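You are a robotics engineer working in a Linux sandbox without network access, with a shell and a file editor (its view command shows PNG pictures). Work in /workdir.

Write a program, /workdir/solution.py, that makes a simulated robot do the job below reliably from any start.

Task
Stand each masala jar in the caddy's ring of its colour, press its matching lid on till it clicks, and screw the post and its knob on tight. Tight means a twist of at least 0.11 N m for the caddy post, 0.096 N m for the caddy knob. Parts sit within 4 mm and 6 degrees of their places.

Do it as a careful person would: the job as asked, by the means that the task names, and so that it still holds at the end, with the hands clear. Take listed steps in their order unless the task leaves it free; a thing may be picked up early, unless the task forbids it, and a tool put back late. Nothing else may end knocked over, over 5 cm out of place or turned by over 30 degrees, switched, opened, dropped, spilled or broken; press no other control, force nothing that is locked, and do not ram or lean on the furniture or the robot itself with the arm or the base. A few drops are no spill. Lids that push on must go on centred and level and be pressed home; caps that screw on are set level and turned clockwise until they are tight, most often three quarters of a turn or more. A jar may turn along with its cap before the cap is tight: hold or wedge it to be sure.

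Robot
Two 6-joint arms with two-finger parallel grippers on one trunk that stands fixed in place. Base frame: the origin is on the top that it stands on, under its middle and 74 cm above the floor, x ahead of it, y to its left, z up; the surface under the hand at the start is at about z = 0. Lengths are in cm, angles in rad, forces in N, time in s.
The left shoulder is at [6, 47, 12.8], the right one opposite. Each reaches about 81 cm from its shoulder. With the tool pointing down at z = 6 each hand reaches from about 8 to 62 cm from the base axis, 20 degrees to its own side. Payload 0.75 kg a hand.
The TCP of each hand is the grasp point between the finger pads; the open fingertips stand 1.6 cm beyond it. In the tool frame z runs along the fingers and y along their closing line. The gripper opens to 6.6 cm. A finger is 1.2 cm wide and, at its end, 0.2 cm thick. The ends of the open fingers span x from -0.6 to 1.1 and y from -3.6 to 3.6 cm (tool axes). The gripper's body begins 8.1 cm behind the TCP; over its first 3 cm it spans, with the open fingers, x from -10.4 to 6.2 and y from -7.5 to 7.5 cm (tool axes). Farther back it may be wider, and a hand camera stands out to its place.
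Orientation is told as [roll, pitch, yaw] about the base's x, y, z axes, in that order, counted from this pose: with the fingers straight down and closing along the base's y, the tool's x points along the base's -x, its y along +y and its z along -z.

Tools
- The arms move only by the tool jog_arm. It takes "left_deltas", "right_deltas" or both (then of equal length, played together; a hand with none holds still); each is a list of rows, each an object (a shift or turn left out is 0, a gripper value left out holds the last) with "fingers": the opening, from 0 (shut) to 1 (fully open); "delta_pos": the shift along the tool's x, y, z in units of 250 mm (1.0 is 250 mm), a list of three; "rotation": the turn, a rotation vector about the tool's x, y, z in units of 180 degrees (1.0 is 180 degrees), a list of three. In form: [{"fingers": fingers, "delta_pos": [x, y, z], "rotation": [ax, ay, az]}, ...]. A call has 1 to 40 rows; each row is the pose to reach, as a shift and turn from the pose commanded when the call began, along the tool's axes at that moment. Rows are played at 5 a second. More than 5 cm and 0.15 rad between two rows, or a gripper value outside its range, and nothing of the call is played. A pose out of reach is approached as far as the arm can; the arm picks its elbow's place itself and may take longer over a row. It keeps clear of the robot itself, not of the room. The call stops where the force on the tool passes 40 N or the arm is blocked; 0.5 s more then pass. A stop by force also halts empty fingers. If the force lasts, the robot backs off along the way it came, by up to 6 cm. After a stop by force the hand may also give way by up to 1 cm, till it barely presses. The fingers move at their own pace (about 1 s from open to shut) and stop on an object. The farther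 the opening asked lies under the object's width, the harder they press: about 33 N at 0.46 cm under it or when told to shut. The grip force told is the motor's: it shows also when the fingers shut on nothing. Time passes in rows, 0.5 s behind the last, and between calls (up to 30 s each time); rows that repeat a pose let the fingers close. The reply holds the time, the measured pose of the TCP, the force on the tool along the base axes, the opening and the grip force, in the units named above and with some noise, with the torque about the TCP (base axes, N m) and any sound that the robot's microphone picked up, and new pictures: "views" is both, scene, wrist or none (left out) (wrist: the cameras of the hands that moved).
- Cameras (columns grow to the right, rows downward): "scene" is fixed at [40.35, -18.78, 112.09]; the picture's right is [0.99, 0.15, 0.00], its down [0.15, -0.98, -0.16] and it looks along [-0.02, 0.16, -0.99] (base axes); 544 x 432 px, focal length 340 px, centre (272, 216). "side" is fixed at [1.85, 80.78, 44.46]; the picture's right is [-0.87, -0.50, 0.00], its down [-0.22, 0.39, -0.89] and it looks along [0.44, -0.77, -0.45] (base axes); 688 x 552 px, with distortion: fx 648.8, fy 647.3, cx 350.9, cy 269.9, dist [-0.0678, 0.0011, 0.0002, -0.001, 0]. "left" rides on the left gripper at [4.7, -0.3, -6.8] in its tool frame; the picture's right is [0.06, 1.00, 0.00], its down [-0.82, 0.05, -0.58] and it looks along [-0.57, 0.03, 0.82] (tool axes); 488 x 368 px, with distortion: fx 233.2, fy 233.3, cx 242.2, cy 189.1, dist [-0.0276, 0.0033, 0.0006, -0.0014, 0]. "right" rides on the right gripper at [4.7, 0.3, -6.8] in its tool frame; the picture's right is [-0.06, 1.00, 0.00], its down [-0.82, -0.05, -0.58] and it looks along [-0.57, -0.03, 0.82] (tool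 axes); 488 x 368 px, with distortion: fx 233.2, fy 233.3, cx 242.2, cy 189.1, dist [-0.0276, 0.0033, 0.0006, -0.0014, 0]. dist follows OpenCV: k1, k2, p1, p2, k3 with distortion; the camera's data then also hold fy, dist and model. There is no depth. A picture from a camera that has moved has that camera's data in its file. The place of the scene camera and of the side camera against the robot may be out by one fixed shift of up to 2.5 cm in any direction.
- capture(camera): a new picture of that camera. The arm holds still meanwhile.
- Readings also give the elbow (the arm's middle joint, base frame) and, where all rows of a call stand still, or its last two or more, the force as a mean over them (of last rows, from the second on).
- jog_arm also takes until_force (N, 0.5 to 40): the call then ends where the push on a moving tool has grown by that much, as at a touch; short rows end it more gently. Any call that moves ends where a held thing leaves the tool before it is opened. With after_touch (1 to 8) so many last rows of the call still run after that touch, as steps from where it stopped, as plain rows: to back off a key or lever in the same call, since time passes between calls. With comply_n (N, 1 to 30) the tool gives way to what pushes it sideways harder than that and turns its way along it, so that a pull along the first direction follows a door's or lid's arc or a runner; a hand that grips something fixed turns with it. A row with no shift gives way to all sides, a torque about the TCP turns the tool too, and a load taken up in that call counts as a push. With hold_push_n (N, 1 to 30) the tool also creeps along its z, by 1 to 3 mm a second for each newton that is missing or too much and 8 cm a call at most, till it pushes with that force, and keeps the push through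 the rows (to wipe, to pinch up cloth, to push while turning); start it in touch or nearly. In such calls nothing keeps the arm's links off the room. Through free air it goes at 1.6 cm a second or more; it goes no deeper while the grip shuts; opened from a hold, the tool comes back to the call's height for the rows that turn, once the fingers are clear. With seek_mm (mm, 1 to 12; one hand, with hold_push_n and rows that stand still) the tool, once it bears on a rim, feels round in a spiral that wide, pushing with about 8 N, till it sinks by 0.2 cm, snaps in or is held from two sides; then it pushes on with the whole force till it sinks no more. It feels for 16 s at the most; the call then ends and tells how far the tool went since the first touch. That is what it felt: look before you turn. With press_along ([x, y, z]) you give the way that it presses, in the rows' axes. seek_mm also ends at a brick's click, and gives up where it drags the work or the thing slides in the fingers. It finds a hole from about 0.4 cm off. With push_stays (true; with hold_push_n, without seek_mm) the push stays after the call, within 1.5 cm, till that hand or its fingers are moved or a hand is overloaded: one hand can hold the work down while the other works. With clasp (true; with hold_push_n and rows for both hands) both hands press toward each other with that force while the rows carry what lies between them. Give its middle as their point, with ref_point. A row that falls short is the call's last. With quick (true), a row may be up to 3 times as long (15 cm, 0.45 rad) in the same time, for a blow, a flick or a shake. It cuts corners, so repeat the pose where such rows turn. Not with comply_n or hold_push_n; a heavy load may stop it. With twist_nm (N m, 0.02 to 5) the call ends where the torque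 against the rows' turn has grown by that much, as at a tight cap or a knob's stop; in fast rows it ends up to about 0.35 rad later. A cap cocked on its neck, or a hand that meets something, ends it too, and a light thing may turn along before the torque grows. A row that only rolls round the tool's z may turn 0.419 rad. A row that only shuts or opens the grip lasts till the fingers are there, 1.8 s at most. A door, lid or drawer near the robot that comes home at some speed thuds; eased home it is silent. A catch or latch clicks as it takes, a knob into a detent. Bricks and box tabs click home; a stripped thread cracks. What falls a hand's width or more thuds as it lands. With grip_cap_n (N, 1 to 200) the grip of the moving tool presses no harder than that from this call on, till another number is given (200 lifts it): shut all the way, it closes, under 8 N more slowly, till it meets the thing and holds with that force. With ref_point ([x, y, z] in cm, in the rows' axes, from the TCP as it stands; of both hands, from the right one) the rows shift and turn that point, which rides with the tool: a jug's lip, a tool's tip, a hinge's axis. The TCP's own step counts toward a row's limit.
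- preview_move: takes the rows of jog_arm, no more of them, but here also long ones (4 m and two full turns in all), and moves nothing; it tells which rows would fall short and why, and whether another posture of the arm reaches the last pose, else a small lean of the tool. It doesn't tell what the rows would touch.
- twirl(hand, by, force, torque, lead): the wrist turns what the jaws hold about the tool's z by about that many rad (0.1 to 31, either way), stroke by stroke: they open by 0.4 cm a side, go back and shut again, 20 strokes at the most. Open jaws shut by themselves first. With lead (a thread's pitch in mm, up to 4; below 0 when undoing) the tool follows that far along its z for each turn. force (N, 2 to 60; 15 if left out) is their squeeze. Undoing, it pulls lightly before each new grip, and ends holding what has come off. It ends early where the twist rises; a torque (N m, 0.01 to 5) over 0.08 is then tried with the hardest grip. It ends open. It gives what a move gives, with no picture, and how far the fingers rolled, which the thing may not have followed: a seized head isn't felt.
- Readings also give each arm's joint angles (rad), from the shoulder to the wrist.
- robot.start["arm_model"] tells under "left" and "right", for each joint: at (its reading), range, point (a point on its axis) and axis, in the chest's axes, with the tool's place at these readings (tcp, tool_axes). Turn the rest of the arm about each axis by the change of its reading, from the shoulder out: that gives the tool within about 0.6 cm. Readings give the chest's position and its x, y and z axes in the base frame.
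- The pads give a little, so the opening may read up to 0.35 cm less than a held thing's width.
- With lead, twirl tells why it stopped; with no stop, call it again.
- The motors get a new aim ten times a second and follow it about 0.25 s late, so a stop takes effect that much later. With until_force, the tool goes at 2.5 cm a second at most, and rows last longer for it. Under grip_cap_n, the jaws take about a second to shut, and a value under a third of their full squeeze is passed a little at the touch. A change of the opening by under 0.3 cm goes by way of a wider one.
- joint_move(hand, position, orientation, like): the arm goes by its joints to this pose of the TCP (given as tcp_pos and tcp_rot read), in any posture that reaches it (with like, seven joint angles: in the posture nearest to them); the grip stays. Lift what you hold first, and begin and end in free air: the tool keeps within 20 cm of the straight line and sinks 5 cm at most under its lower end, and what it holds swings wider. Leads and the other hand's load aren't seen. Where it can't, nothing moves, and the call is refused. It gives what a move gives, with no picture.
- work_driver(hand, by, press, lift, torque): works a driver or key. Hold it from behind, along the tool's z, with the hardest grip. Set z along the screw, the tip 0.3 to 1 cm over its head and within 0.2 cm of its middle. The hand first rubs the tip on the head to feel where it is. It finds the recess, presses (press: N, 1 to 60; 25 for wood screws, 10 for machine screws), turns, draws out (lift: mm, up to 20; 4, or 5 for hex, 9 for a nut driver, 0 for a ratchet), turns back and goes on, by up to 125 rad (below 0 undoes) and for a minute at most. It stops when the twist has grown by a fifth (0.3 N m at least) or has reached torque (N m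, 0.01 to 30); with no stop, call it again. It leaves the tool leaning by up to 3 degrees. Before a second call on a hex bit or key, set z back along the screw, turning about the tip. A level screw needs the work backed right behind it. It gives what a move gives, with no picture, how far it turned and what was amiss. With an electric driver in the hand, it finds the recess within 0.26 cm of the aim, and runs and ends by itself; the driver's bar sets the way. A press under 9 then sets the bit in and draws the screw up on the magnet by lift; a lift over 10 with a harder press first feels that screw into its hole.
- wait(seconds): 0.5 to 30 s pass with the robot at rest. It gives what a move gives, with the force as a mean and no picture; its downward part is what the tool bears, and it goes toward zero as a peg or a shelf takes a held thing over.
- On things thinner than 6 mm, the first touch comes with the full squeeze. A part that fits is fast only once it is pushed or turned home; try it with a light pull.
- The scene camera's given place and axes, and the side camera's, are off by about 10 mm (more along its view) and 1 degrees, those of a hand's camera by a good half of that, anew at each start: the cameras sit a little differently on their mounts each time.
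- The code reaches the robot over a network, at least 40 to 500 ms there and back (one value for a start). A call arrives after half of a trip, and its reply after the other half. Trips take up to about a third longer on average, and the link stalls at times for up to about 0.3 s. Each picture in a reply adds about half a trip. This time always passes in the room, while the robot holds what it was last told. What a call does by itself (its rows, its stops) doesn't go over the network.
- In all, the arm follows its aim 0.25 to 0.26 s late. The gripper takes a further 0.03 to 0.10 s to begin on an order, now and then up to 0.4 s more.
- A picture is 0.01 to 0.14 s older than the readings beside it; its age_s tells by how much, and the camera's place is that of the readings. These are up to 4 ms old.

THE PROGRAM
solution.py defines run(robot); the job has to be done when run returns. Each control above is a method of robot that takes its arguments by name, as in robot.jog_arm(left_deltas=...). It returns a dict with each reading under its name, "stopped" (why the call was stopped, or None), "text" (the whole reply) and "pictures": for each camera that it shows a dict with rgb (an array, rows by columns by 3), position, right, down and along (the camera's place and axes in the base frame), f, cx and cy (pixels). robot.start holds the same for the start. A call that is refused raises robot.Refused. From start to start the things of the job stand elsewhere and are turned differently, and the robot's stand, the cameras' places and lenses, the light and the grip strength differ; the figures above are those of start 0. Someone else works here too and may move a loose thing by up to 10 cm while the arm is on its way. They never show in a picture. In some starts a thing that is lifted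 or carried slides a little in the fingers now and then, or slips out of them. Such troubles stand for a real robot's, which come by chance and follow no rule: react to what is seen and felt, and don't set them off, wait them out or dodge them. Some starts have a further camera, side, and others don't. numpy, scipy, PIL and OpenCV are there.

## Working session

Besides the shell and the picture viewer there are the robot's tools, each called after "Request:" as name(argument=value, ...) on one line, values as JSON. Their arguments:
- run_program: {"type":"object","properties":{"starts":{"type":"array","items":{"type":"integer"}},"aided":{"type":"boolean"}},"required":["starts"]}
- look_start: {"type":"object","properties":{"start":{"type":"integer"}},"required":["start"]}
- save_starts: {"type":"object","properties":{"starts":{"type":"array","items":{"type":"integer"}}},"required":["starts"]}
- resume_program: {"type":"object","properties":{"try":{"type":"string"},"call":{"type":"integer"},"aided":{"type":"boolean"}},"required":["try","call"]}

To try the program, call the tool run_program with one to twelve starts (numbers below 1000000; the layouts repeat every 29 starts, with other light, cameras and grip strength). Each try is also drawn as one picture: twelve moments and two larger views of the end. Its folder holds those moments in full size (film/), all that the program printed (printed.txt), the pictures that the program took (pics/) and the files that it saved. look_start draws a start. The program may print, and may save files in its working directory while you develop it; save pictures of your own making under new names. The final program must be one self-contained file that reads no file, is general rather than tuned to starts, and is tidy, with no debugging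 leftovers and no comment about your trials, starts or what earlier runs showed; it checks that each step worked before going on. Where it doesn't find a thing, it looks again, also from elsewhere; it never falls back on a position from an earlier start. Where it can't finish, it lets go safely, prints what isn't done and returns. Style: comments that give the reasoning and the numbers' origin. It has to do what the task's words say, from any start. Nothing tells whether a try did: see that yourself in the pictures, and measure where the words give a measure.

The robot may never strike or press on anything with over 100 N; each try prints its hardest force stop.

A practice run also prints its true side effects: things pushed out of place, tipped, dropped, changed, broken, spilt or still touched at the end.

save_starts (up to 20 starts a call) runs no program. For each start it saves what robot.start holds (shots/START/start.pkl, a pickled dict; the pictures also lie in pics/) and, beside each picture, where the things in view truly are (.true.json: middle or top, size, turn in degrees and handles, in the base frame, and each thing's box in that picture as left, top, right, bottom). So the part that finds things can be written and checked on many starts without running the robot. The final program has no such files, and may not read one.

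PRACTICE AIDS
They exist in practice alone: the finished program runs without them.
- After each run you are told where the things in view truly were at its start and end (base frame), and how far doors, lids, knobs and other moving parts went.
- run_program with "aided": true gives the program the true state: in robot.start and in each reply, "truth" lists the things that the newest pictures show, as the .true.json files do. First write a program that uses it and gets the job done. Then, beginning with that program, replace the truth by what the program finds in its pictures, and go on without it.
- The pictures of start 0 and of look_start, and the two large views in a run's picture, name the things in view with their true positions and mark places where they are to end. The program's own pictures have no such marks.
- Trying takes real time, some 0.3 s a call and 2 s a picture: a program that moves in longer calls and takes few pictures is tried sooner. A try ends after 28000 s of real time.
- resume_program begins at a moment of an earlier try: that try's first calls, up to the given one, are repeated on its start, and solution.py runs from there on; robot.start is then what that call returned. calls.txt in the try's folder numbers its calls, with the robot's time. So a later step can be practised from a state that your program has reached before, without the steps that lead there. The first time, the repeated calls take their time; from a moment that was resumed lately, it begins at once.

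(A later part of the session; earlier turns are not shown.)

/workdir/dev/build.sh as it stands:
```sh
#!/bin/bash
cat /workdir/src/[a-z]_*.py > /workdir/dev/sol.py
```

```bash
cd /workdir; wc -l src/*.py; cat src/a_head.py; cat src/d_arm.py
```

```text
   109 src/a_head.py
   180 src/b_view.py
   145 src/c_shape.py
   298 src/d_arm.py
   137 src/e_find.py
   202 src/f_bench.py
   771 src/g_job.py
  1842 total
"""Assemble the spice caddy: eight jars, their lids, then the post and its knob.

The arms' readings are off by up to 6 degrees, so each arm first calibrates itself and its camera
on the caddy.  Every part is then measured from close by before it is gripped, again in the
fingers, and once more where it was put.  Lengths are in cm, angles in rad, forces in N.
"""
import contextlib
import copy
import functools
import itertools
import re

import cv2
import numpy as np
from scipy.optimize import least_squares, linear_sum_assignment
from scipy.spatial.transform import Rotation

UP = np.array([0.0, 0.0, 1.0])
LEVEL = np.eye(3)


class Trouble(Exception):
    """A step did not work; the message says what was seen or felt."""


# ---------------------------------------------------------------- geometry and kinematics

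def turn(vector):
    """Rotation matrix (or matrices) of a rotation vector."""
    return Rotation.from_rotvec(vector).as_matrix()


def turn_vector(matrix):
    return Rotation.from_matrix(matrix).as_rotvec()


def about_y(angle):
    c, s = np.cos(angle), np.sin(angle)
    return np.array([[c, 0, s], [0, 1, 0], [-s, 0, c]])


def about_z(angle):
    c, s = np.cos(angle), np.sin(angle)
    return np.array([[c, -s, 0], [s, c, 0], [0, 0, 1]])


def heading(angle):
    return np.array([np.cos(angle), np.sin(angle), 0.0])


def bearing(vector):
    return np.arctan2(vector[1], vector[0])


def apart(a, b):
    """Horizontal distance."""
    return np.hypot(a[..., 0] - b[..., 0], a[..., 1] - b[..., 1])


def tilt(axes):
    """Angle between a thing's own z axis and the vertical."""
    return np.arccos(np.clip(axes[2, 2], -1, 1))


def unit(vectors):
    return vectors / (np.linalg.norm(vectors, axis=-1, keepdims=True) + 1e-12)


def tipped(up):
    """The axes of a round thing that was tipped till its own z axis points along `up`."""
    return turn(unit(np.cross(UP, up)) * np.arccos(np.clip(up[2], -1, 1)))


FINGERS_DOWN = np.diag([-1.0, 1.0, -1.0])


def tool_axes(yaw, lean=0.0):
    """Fingers down, then leant by `lean` so that they point toward the heading `yaw`."""
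    return about_z(yaw) @ about_y(-lean) @ FINGERS_DOWN


# Links of robot.start["arm_model"]; the upper arm is cranked forward by CRANK.
SHOULDER = {"left": np.array([6.0, 47.0, 12.8]), "right": np.array([6.0, -47.0, 12.8])}
UPPER_ARM, FOREARM, HAND, CRANK = 30.59, 30.0, 19.97, 0.1958
JOINT_LOW = np.array([-3.054, -1.815, CRANK + 0.04, -3.054, -1.83, -3.054])   # the elbow stays bent
JOINT_HIGH = np.array([3.054, 1.222, 3.107, 3.054, 2.199, 3.054])


def forward(side, q):
    """TCP position and tool axes at the joint angles q."""
    axes = about_z(q[0])
    elbow = SHOULDER[side] + axes @ about_y(q[1] + CRANK)[:, 2] * UPPER_ARM
    axes = axes @ about_y(q[1] + q[2])
    wrist = elbow + axes[:, 2] * FOREARM
    axes = axes @ about_z(q[3]) @ about_y(q[4]) @ about_z(q[5])
    return wrist + axes[:, 2] * HAND, axes


def inverse(side, tcp, axes):
    """Joint angles, elbow up.  Beyond reach the elbow comes out straight."""
    wrist = tcp - axes[:, 2] * HAND - SHOULDER[side]
    bend = np.arccos(np.clip((wrist @ wrist - UPPER_ARM ** 2 - FOREARM ** 2)
                             / (2 * UPPER_ARM * FOREARM), -1, 1))
    rise = (np.arctan2(np.hypot(wrist[0], wrist[1]), wrist[2])
            - np.arctan2(FOREARM * np.sin(bend), UPPER_ARM + FOREARM * np.cos(bend)))
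    rest = (about_z(bearing(wrist)) @ about_y(rise + bend)).T @ axes
    return np.array([bearing(wrist), rise - CRANK, bend + CRANK, np.arctan2(rest[1, 2], rest[0, 2]),
                     np.arccos(np.clip(rest[2, 2], -1, 1)), np.arctan2(rest[2, 1], -rest[2, 0])])


# ---------------------------------------------------------------- one arm and its camera

OPEN = 6.6   # the gripper's full opening
EASY_REACH, FULL_REACH = 60.15, 60.48   # shoulder to wrist with the elbow still bent by 0.25 and 0.12 rad
SAG = 2.6    # how far under its aim the hand can sink while the elbow is bent by less than 0.8 rad


class Arm:
    """An arm, driven in true poses: its readings corrected by the calibrated joint offsets."""

    def __init__(self, robot, side):
        self.robot, self.side, self.shoulder = robot, side, SHOULDER[side]
        self.offsets = np.zeros(6)
        self.reply = robot.start
        self.aim = tcp, axes = self.reading()   # the pose last commanded, in the readings' terms
        self.adrift = False                     # whether that is in doubt
        self.picture = robot.start["pictures"][side]
        first = View(self.picture)
        self.given_mount = self.mount = (axes.T @ (first.eye - tcp), axes.T @ first.axes)
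        self.parked = False
        self.errand = self.lean = None   # the part and the lean of its trip, until that has ended well
        self.white = None   # what white looks like to its camera
        self.load = None    # the part in its fingers,
        self.foot = self.load_axes = None   # and that part's foot and axes in the tool frame
        self.caddy = None   # place and axes of the caddy as this arm measures them

    def reading(self):
        return (np.array(self.reply[self.side + "_tcp_pos"]),
                Rotation.from_euler("xyz", self.reply[self.side + "_tcp_rot"]).as_matrix() @ FINGERS_DOWN)

    def to_true(self, tcp, axes):
        return forward(self.side, inverse(self.side, tcp, axes) + self.offsets)

    def to_read(self, tcp, axes):
        """The pose to command, kept inside the joints' ranges: a row that fell short would leave
        the robot's commanded pose, from which all rows count, unknown."""
        joints = inverse(self.side, *self.within_reach(tcp, axes, FULL_REACH)) - self.offsets
        return forward(self.side, np.clip(joints, JOINT_LOW + 0.04, JOINT_HIGH - 0.04))

    @property
    def pose(self):
        return self.to_true(*self.reading())

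    @property
    def opening(self):
        return self.reply[self.side + "_width"]

    @property
    def holds(self):
        return self.load is not None and self.opening > 0.3

    @property
    def push(self):
        """How hard the hand presses down, within about 3 N of friction."""
        return self.reply[self.side + "_force"][2]

    @property
    def twist(self):
        """How hard the hand has last turned clockwise, less the 0.035 N m of its roll joint's friction."""
        return -np.dot(self.reply[self.side + "_ft_torque"], self.reading()[1][:, 2]) - 0.035

    def load_points(self):
        """The rim of the held part's foot in the tool frame, as balls without radius.  A long
        part gets room to slide down."""
        if not self.load:
            return np.zeros((0, 4))
        shape = self.load.shape
        rim = circles(min(shape.pinch + 2.5 - shape.height, 0) * UP[None], shape.radius, 8)[0]
        return np.c_[self.foot + rim @ self.load_axes.T, np.zeros(8)]

    def mount_view(self, view):
        """Give a view of this arm's camera the place that the calibration says it had."""
        view.tcp, view.tool = forward(self.side, view.joints + self.offsets)
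        view.eye, view.axes = view.tcp + view.tool @ self.mount[0], view.tool @ self.mount[1]

    def view(self):
        """The hand camera's picture in the last reply."""
        self.picture = self.reply["pictures"][self.side]
        view = View(self.picture)
        view.joints = inverse(self.side, *self.reading())
        self.mount_view(view)
        view.mask_fingers(view.tcp, view.tool, self.opening)
        return view

    def own_view(self):
        """The last picture with its camera given in the tool frame, and the fingers as they are now."""
        view = View(self.picture)
        view.eye, view.axes = self.mount
        view.mask_fingers(np.zeros(3), LEVEL, self.opening)
        return view

    def match_fingers(self, views):
        """Edges of the open fingers in the mean of some views, where the room blurs away."""
        view = View({**self.picture, "rgb": np.mean([v.rgb for v in views], 0).astype(np.uint8)})
        view.eye, view.axes = self.given_mount
        points, tangents = finger_outline(self.opening)
        inward = view.normals(points, tangents)[1]
        light = cv2.GaussianBlur(np.minimum(view.lab[..., 0], 30), (0, 0), 1.5)

        def darker_inside(shifts):
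            at = view.project(points + shifts[:, None])
            return sum((sample(light, at - gap * inward) - sample(light, at + gap * inward)).mean(1)
                       for gap in (2, 5, 10, 18))

        shift, _ = climb(darker_inside, [0.8, 0.8, 0.8], rounds=9, tries=1500)
        return view, fit_outline([view], lambda eye: (points, tangents), shift, LEVEL,
                                 [1, 1, 1, 0.02, 0.02, 0.02])

    def adjust(self, views, matches, fingers=None):
        """Fit the joint offsets, the camera's mount and the caddy's pose to all edges at once."""
        place, axes = self.caddy
        # What to expect: offsets mostly in the wrist, the mount within 0.6 cm and 0.6 degrees.
        slack = np.r_[np.radians([0.5, 1, 1, 3, 3, 3]), [0.5] * 3, [0.01] * 3, 3, 3, 0.1, 0.2]

        def misses(x):
            self.offsets = x[:6]
            self.mount = (self.given_mount[0] + x[6:9], turn(x[9:12]) @ self.given_mount[1])
            self.caddy = (place * [1, 1, 0] + x[12:15], about_z(x[15]) @ axes)
            parts = []
            for view, (points, edge, normals) in zip(views, matches):
                self.mount_view(view)
                parts.append(((view.project(self.caddy[0] + points @ self.caddy[1].T) - edge) * normals).sum(1))
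            if fingers:
                view, (points, edge, normals) = fingers[0], fingers[1].matches[0]
                view.eye, view.axes = self.mount
                parts.append(3 * ((view.project(points) - edge) * normals).sum(1))
            return np.concatenate(parts + [2 * x / slack])

        best = least_squares(misses, np.zeros(16), x_scale=slack).x
        return np.sqrt(np.mean(misses(best)[:-16] ** 2))

    def steps(self, path, step):
        """One pose for each row along a path, within the rows' limits of shift and turn."""
        last, last_axes = self.aim
        poses = []
        for tcp, axes in path:
            way, swing = np.linalg.norm(tcp - last), turn_vector(last_axes.T @ axes)
            count = int(max(way / step, np.linalg.norm(swing) / 0.148)) + 1
            poses += [(last + share * (tcp - last), last_axes @ turn(share * swing))
                      for share in np.arange(1, count + 1) / count]
            last, last_axes = tcp, axes
        return poses

    def move(self, *path, fingers=None, step=4.9, rest=0, look=False, **options):
        """Go through true poses, then stand still for `rest` rows; the view there if `look`.

        A stop that the caller has not asked for is trouble.
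        """
        poses = self.steps([self.to_read(*pose) for pose in path] or [self.aim], step)
        poses += poses[-1:] * max(rest, 2 * look)   # a picture needs the arm at rest
        grip = {} if fingers is None else {"fingers": float(np.clip(fingers / OPEN, 0, 1))}
        for first in range(0, len(poses), 40):
            (start, start_axes), batch = self.aim, poses[first:first + 40]
            rows = [{"delta_pos": (start_axes.T @ (tcp - start) / 25).tolist(),
                     "rotation": (turn_vector(start_axes.T @ axes) / np.pi).tolist(), **grip}
                    for tcp, axes in batch]
            if look and first + 40 >= len(poses):
                options["views"] = "wrist"
            try:
                self.reply = self.robot.jog_arm(**{self.side + "_deltas": rows}, **options)
            except self.robot.Refused as refusal:
                raise Trouble(f"the {self.side} arm refused a move: {refusal}") from refusal
            text, stopped = self.reply["text"], self.reply["stopped"]
            if self.errand and self.errand.shape is LID and re.search("heard.*(snap|click)", text):
                self.errand.fast = True   # also if it left the fingers in the same call
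            # After a stop or a row that fell short, the next rows count from where the arm has got to.
            # If that row lacks some turn only, it is the better guess: a hand that presses lies far from its aim.
            short = len(path) > 1 and np.linalg.norm(self.reading()[0] - batch[-1][0]) > 5
            lacking = re.search(r"out of reach.*row (\d+):.*short by ([\d.]+) cm", text)
            cut = stopped or short or lacking and float(lacking[2]) > 0
            self.aim = self.reading() if cut else batch[int(lacking[1]) - 1 if lacking else -1]
            self.adrift = bool(self.adrift or cut or lacking)
            if short and not stopped:
                raise Trouble(f"the {self.side} arm fell short of its aim")
            if stopped and "twist_nm" not in options:
                raise Trouble(f"the {self.side} arm stopped: {stopped}")
        return self.view() if look else None

    def anchor(self):
        """Rows count from the pose last commanded, which after a stop is known only roughly, and
        0.05 rad there are 2 cm across the table.  A joint move, in free air, sets it outright."""
        self.move(*self.rise(3))
        tcp, axes = self.aim
        with contextlib.suppress(self.robot.Refused):   # it is tried again before the next travel
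            self.reply = self.robot.joint_move(
                hand=self.side, position=tcp.tolist(), like=self.reply[self.side + "_joint angles"],
                orientation=Rotation.from_matrix(axes @ FINGERS_DOWN).as_euler("xyz").tolist())
            self.adrift = False

    def arc(self, first, last):
        """Poses from one to another by the joints' straight way, but no higher than a straight line."""
        ends = [inverse(self.side, *first), inverse(self.side, *last)]

        def pose(share):
            tcp, axes = forward(self.side, ends[0] + share * (ends[1] - ends[0]))
            tcp[2] = min(tcp[2], first[0][2] + share * (last[0][2] - first[0][2]))
            return tcp, axes

        shares = np.linspace(0, 1, 11)
        poses = [pose(share) for share in shares]
        rows = np.cumsum([0] + [max(np.linalg.norm(b[0] - a[0]) / 4.4,
                                    np.linalg.norm(turn_vector(a[1].T @ b[1])) / 0.135, 1e-6)
                                for a, b in zip(poses, poses[1:])])
        return [pose(share) for share in np.interp(np.linspace(0, rows[-1], int(rows[-1]) + 2), rows, shares)[1:]]

    def swing(self, tcp, axes, **options):
        """Go to a pose along an arc; for moves above everything on the table."""
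        return self.move(*self.arc(self.to_true(*self.aim), (tcp, axes)), **options)

    def at(self, point):
        """Where a point of the tool frame is now."""
        tcp, axes = self.pose
        return tcp + axes @ point

    def steer(self, point, goal, axes, **options):
        """The soft joints rest some millimetres off their aim: add what `point` of the tool frame
        is missing to `goal`, and what the tool is missing to `axes`.  Up to 3 mm too low are left
        alone, as friction that changes sides would make the arm hunt."""
        if self.load and self.load.fast and self.load.shape is LID:
            return None   # a lid that has clicked on would take its jar along
        aim, aim_axes = self.to_true(*self.aim)
        miss, swing = goal - self.at(point), turn_vector(axes @ self.pose[1].T)
        if np.linalg.norm(swing) > 0.015:   # less than that is lost in the wrist's friction
            axes = turn(0.8 * swing) @ aim_axes
        else:
            axes = aim_axes
        miss = [0.9 * miss[0], 0.9 * miss[1], miss[2] - np.clip(miss[2], 0, 0.3)]
        return self.move((aim + aim_axes @ point + miss - axes @ point, axes), step=2, **options)

    def centre(self, point, goal, axes, within, tries=4):
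        """Steer sideways only, till the point is over the goal; returns how far off it stays."""
        height = self.at(point)[2]
        for _ in range(tries):
            if apart(self.at(point), goal) > within:
                self.steer(point, np.r_[goal[:2], max(height, self.at(point)[2])], axes)
        return apart(self.at(point), goal)

    def roll(self, point, axes, angle, sink=0.0, **options):
        """Turn the tool clockwise about the vertical through a point of its frame; returns the
        angle that it got.  What the aim is set off from `axes`, to make up for sag, stays put."""
        aim, aim_axes = self.to_true(*self.aim)
        pivot, sag, roll = aim + aim_axes @ point, aim_axes @ axes.T, inverse(self.side, *self.reading())[5]

        def pose(share):
            turned = sag @ about_z(-share * angle) @ axes
            return pivot - share * sink * UP - turned @ point, turned

        self.move(*map(pose, np.linspace(0, 1, int(abs(angle) / 0.145) + 2)[1:]), **options)
        share = 1.0
        if self.reply["stopped"]:   # a stop makes the measured pose the aim, so the sag is made up anew
            share = (inverse(self.side, *self.reading())[5] - roll) / angle
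            self.move(pose(share))
        return share * angle

    def stretch(self, tcp, axes, reach=EASY_REACH):
        """How far a pose lies beyond reach (below 0: within it), measured outward."""
        wrist = tcp - axes[:, 2] * HAND - self.shoulder
        return np.hypot(wrist[0], wrist[1]) - np.sqrt(max(reach ** 2 - wrist[2] ** 2, 0))

    def within_reach(self, tcp, axes, reach=EASY_REACH):
        """The pose, drawn toward the shoulder as far as it has to be."""
        outward = heading(bearing(tcp - axes[:, 2] * HAND - self.shoulder))
        return tcp - max(self.stretch(tcp, axes, reach), 0) * outward, axes

    def rise(self, by):
        """Poses that take the fingers straight up, so that their pads hook under nothing.  Where
        the arm is too short for that, the tool leans."""
        tcp, axes = self.pose[0], self.to_true(*self.aim)[1]
        hinge = np.cross(heading(bearing(tcp - self.shoulder)), UP)
        return [(top, turn(hinge * max(self.stretch(top, axes), 0) / HAND) @ axes)
                for top in (tcp + by / 2 * UP, tcp + by * UP)]

    def calibrate(self, place, axes):
        """Look at the empty caddy with the wrist turned and leant several ways, and adjust."""
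        self.caddy, self.offsets, self.mount = (place, axes), np.zeros(6), self.given_mount
        yaw, distance = bearing(place - self.shoulder), apart(place, self.shoulder)
        views, matches = [], []
        # Distance short of the caddy, shift to the left, height, turn and lean of the tool.
        for back, aside, height, twist, lean in [(9, -4, 17.5, 1, 0), (10, 0, 18, 0, 0), (9, 4, 17.5, -1, 0),
                                                 (16, 0, 17, 0, 0.5), (20, 0, 27, 0, 0.2)]:
            tcp = (self.shoulder * [1, 1, 0] + np.clip(distance - back, 36, 51) * heading(yaw)
                   + aside * heading(yaw + np.pi / 2) + height * UP)
            view = self.swing(tcp, tool_axes(yaw + twist, lean), look=True)
            fit = match_rings(view, *self.caddy)
            if fit.support > 0.6 and fit.count > 120:
                views.append(view)
                matches.append(fit.matches[0])
                self.adjust(views, matches)
        if len(views) < 4:
            raise Trouble(f"the {self.side} camera did not find the caddy's rings")
        fingers = self.match_fingers(views)
        error = self.adjust(views, matches, fingers)
        if fingers[1].support < 0.7 or error > 0.8:
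            raise Trouble(f"the {self.side} arm's calibration does not fit its pictures")
        white_ring = circles((RINGS[COLOURS.index("white")] + RING_TOP * UP)[None], 2.0, 24)[0]
        self.white = np.median(seen_colours(views, self.caddy[0] + white_ring @ self.caddy[1].T), 0)
```

```bash
cd /workdir; cat src/f_bench.py; awk 'length>120{print FILENAME": "FNR}' dev/sol.py; grep -n -i -E "trial|start [0-9]|run [0-9]|debug|TODO|earlier run" dev/sol.py
```

```text
# ---------------------------------------------------------------- the bench, and room to move

TRAY_RIM = 1.8   # the height of the two trays that flank the caddy
ARM_BASE = 10.4  # the radius of the base that each arm stands on


class Part:
    """One of the 18 parts: where its foot was last seen, and its seat in the caddy's frame."""

    def __init__(self, shape, colour=None):
        self.shape, self.colour = shape, colour
        self.name = f"{colour} {shape.name}" if colour else shape.name
        self.place, self.axes = None, LEVEL
        self.seat = None    # measured once it is mounted
        self.fast = False   # clicked on or caught by its thread: it must not be lifted any more
        self.lost = False   # it fell, or was not where it had been seen
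        self.blanks = []    # places where a close look did not find it
        self.barred = []    # tool axes with which the fingers did not get down to it
        self.trips = self.troubles = 0

    @property
    def pinch(self):
        return self.place + self.shape.pinch * self.axes[:, 2]

    @property
    def stands(self):
        """Whether it stands upright on the table or a tray."""
        return self.place[2] < 0.9 and tilt(self.axes) < 0.1

    def is_like(self, misses):
        """Whether a thing with these colour misses can be this part."""
        return not self.colour or misses[COLOURS.index(self.colour)] < misses.min() + 0.15

    def blanks_at(self, place):
        return sum(apart(blank, place) < 2 for blank in self.blanks)

    def miss(self, place):
        """Note that it was not at a place where it had been seen."""
        self.blanks.append(place)
        self.lost = not self.fast

    def cylinders(self):
        """Upright cylinders that cover it: x, y, top, radius."""
        slant = np.sin(tilt(self.axes))
        return [(*(self.place + z * self.axes[:, 2] + r * slant * UP), r) for r, z in self.shape.tiers]


def hand_points(opening):
    """Points on the fingers and on the gripper's body in the tool frame, each with a radius.  High
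    up they lie at most 3 cm apart, so that the thin post cannot pass between them."""
    points = []
    for mirror in (-1, 1):
        # A finger widens and thickens from its tip up: the points' x, their way out from the pad, and z.
        for xs, ways, z in [((-0.3, 0.8), [0.14], 1.62), ((-0.6, 1.1), [0.75], 0.3), ((-1.1, 1.35), [1.35], -1),
                            ((-2, 2), [0, 2.4], -3.3), ((-2.7, 0, 2.7), [0, 3], -5.5)]:
            points += [(x, mirror * (opening / 2 + way), z, 0) for x in xs for way in ways]
        # The rail, the camera on the +x side and the block on the -x side.
        rail = [(x, y, -8.1) for x in (-3, 0, 3) for y in (1.4, 4.4, 7.5)] + [(0, 7.5, -11)]
        points += [(x, mirror * y, z, 0.7) for x, y, z in [
            *rail, (6.2, 1.2, -6.2), (-7, 2.5, -10), (-10.4, 2.5, -9.5), (-12, 2.5, -14)]]
    return np.array(points + [(0, 0, -HAND, 5)])


class Bench:
    """What stands round the arms."""

    def __init__(self, middle):
        self.caddy = self.middle = middle   # the caddy starts midway between the table's ends
        self.wall = middle[0] + 34          # as near as it can be, till it is measured
        self.parts = ([Part(shape, colour) for shape in (JAR, LID) for colour in COLOURS]
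                      + [Part(POST), Part(KNOB)])

    def part(self, shape, colour=None):
        return next(part for part in self.parts if part.shape is shape and part.colour == colour)

    def base(self, part):
        """The part that this one is mounted on; None for those that stand on the caddy itself."""
        below = {LID: JAR, KNOB: POST}.get(part.shape)
        return below and self.part(below, part.colour)

    def furniture_room(self, points):
        """Distance to the walls at the table's right and back edges, and to the instruction card,
        which leans back by 35 degrees."""
        x, y, z = np.moveaxis(points - [self.wall, self.middle[1], 0], -1, 0)
        card = np.maximum.reduce([np.abs(y) - 22, 0.82 * (-21 - x) + 0.57 * z, z - 25])
        return np.minimum.reduce([62.5 + y, -x, card])

    def is_table(self, place):
        """Whether a loose part could stand there."""
        return (self.furniture_room(place) > 0 and place[1] < self.middle[1] + 63
                and apart(place, self.caddy) > PLATE.radius + 1 and apart(place, UP) > 6
                and all(apart(place, shoulder) > ARM_BASE + 0.6 for shoulder in SHOULDER.values()))

    def could_rest(self, shape, places, ups):
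        """Whether a part could rest at these places with its axis along `ups`, within 6 mm: on
        the table, a tray or the caddy, and neither in them nor in the card, whose pictures mislead."""
        lowest, off = places[..., 2] + shape.extent(ups[..., 2])[0], apart(places, self.caddy) - PLATE.radius
        return ((lowest > PLATE.height * (off < -1) - 0.6) & ((lowest < 1.2) | (off < shape.radius))
                & (self.furniture_room(places + shape.height / 2 * ups) > 0))

    def room(self, points, radii, skip, doubt=0.0):
        """Least distance of balls (along the last axis) from everything but the part `skip`.

        Round things count as upright cylinders, loose ones `doubt` wider than they are.
        """
        # x, y, top and radius of the robot's mast and the caddy,
        posts = [(0, 0, 200, 2.5), (0, 0, 6, 5.5), (*self.caddy[:2], RING_TOP, PLATE.radius + doubt)]
        # and of the arms' bases and shoulders.
        posts += [(*s[:2], top, r) for s in SHOULDER.values() for top, r in [(7.8, ARM_BASE), (18, 6.5)]]
        posts = np.array(posts + [(*top, r + doubt) for part in self.parts
                                  if part is not skip and part.place is not None for *top, r in part.cylinders()])
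        gaps = np.maximum(apart(points[..., None, :], posts) - posts[:, 3], points[..., 2:] - posts[:, 2])
        return (np.minimum(gaps.min(-1), self.furniture_room(points)) - radii).min(-1)

    def arm_room(self, arm, poses, opening, skip, doubt=0.0, load=np.zeros((0, 4))):
        """For each pose, the room round the hand, what it carries and the elbow.  With any doubt,
        the rim of a tray may be anywhere, and a stretched arm sags by more than the usual 1 cm."""
        hand, joints = hand_points(opening), [inverse(arm.side, *pose) for pose in poses]
        balls = np.vstack([hand, load])
        sags = np.interp([q[2] - CRANK for q in joints], [0.8, 1.4], [SAG - 1, 0]) * (doubt > 0)
        points = np.array([tcp - sag * UP + balls[:, :3] @ axes.T for (tcp, axes), sag in zip(poses, sags)])
        below = (points[..., 2] - balls[:, 3]).min(1) - TRAY_RIM * (doubt > 0)
        # The elbow, whose housing stands out 7.3 cm, swings back when the hand comes near its shoulder.
        elbows = np.array([arm.shoulder + about_z(q[0]) @ about_y(q[1] + CRANK)[:, 2] * UPPER_ARM for q in joints])
        # The robot keeps the hand, as it reads it, out of a cylinder round its base (size from preview_move).
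        readings = [forward(arm.side, q - arm.offsets) for q in joints]
        read = np.array([tcp + hand[:, :3] @ axes.T for tcp, axes in readings])
        guard = np.maximum(apart(read, arm.shoulder) - 11.3, read[..., 2] - 8.6).min(1)
        return np.minimum.reduce([below, self.room(points, balls[:, 3], skip, doubt), guard,
                                  self.furniture_room(elbows) - 7.3])

    def free_spot(self, part, stance=LEVEL):
        """Where both arms reach and a part can wait with these axes: the bare strip in front of the caddy."""
        spots = np.mgrid[11:26, -22:23, 0:1].reshape(3, -1).T
        spots = spots[(spots[:, 0] < 18) | (np.abs(spots[:, 1]) <= 10)] + self.middle * [0, 1, 0]   # clear of the trays
        along = np.outer([-0.5, 0, 0.5], part.shape.height * stance[:, 2] * [1, 1, 0])
        room = self.room(spots[:, None] + along + UP, part.shape.radius, part)
        farther = np.max([apart(spots, shoulder) for shoulder in SHOULDER.values()], 0)
        spot = spots[np.argmax(np.minimum(room, 4) + 0.15 * np.minimum(room, 9) - 0.15 * farther)]
        return spot + along[0] - part.shape.extent(stance[2, 2])[0] * UP


# ---------------------------------------------------------------- how to hold a part

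# The tool's leans against a part's axis.  The large ones serve for a part that has fallen over.
LEANS = np.array([-2.2, -1.9, -1.6, -1.3, -1.0, -0.85, -0.7, -0.45, -0.3, -0.15, 0,
                  0.06, 0.12, 0.18, 0.25, 0.35, 0.45, 0.55, 0.7, 0.85, 1.0, 1.3, 1.6, 1.9, 2.2])
# A part waits upright.  One that cannot be stood up where it fell is first laid down pointing at an arm.
STANCES = (LEVEL, tipped(heading(np.pi / 2)), tipped(heading(-np.pi / 2)))


def pinch_point(shape):
    """The tool frame's point that goes to a part's axis: the middle of the pads' tips, or the
    wrist's own axis for a part that is to be screwed."""
    return np.array([0.0 if shape in (POST, KNOB) else 0.25, 0, 1.2])


def grip_pose(shape, place, axes, stance=LEVEL):
    """The pose in which a tool with these axes holds a part; stance is the part's own axes."""
    return place + shape.pinch * stance[:, 2] - axes @ pinch_point(shape), axes


def headroom(shape, stance):
    """How far above their grip the fingertips are 1 cm clear of the part."""
    return shape.extent(stance[2, 2])[1] - shape.pinch * stance[2, 2] + 1.4


def look_pose(shape, place, axes, stance=LEVEL):
    """From where a part is measured before it is gripped: just above it, and 6 cm back."""
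    return grip_pose(shape, place + headroom(shape, stance) * UP - 6 * axes[:, 2], axes, stance)


def gape(width):
    """The opening with which the fingers go round a part."""
    return min(1.4 * width + 1.3, OPEN)


def grips(bench, arm, part, place, rise, stance=LEVEL):
    """For each of LEANS, the cost of the best yaw to hold the part at a place, and that yaw.

    Against the part, the tool leans about the closing line only, so that both pads meet it at
    one height.  The hand must be able to rise straight up from there by `rise`.
    """
    span = 140 if tilt(stance) < 0.5 else 180
    yaws = bearing(place - arm.shoulder) + np.radians(np.arange(-span, span + 1, 10))
    costs = np.full((len(LEANS), len(yaws)), np.inf)
    for (i, lean), (j, yaw) in itertools.product(enumerate(LEANS), enumerate(yaws)):
        tcp, axes = grip_pose(part.shape, place, stance @ tool_axes(yaw, lean), stance)
        if tilt(-axes) > 1.05:   # the gripper's body would come down to the table
            continue
        poses = [(tcp, axes), (tcp + rise * UP, axes)]
        stretch, q = arm.stretch(*poses[1]), np.array([inverse(arm.side, *pose) for pose in poses])
        # Near a straight wrist, two joints would have to spin for a small turn of the tool.
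        if stretch < 0 and ((q > JOINT_LOW + 0.12) & (q < JOINT_HIGH - 0.12)).all() and q[:, 4].min() > 0.25:
            room = min(bench.arm_room(arm, poses, gape(part.shape.width), part).min(),
                       bench.arm_room(arm, [look_pose(part.shape, place, axes, stance)], OPEN, part)[0])
            barred = sum(np.trace(axes.T @ other) > 2.9 for other in part.barred)   # within 0.3 rad
            costs[i, j] = (4 * tilt(-axes) ** 2 + 40 * axes[2, 1] ** 2 + 0.12 * q[0, 5] ** 2 + 5 * barred
                           + 0.5 * max(stretch + 2, 0) ** 2 + 2 * max(1.5 - room, 0) ** 2 + 20 * max(0.4 - room, 0))
    return costs.min(1), yaws[costs.argmin(1)]
```

```bash
cd /workdir; bash dev/build.sh; cp dev/sol.py solution.py; cp dev/sol.py tmp/sol_063.py; python3 -c "import solution"; md5sum solution.py
```

```text
67de2e383925c5592ca3a2e666bbeecd  solution.py
```

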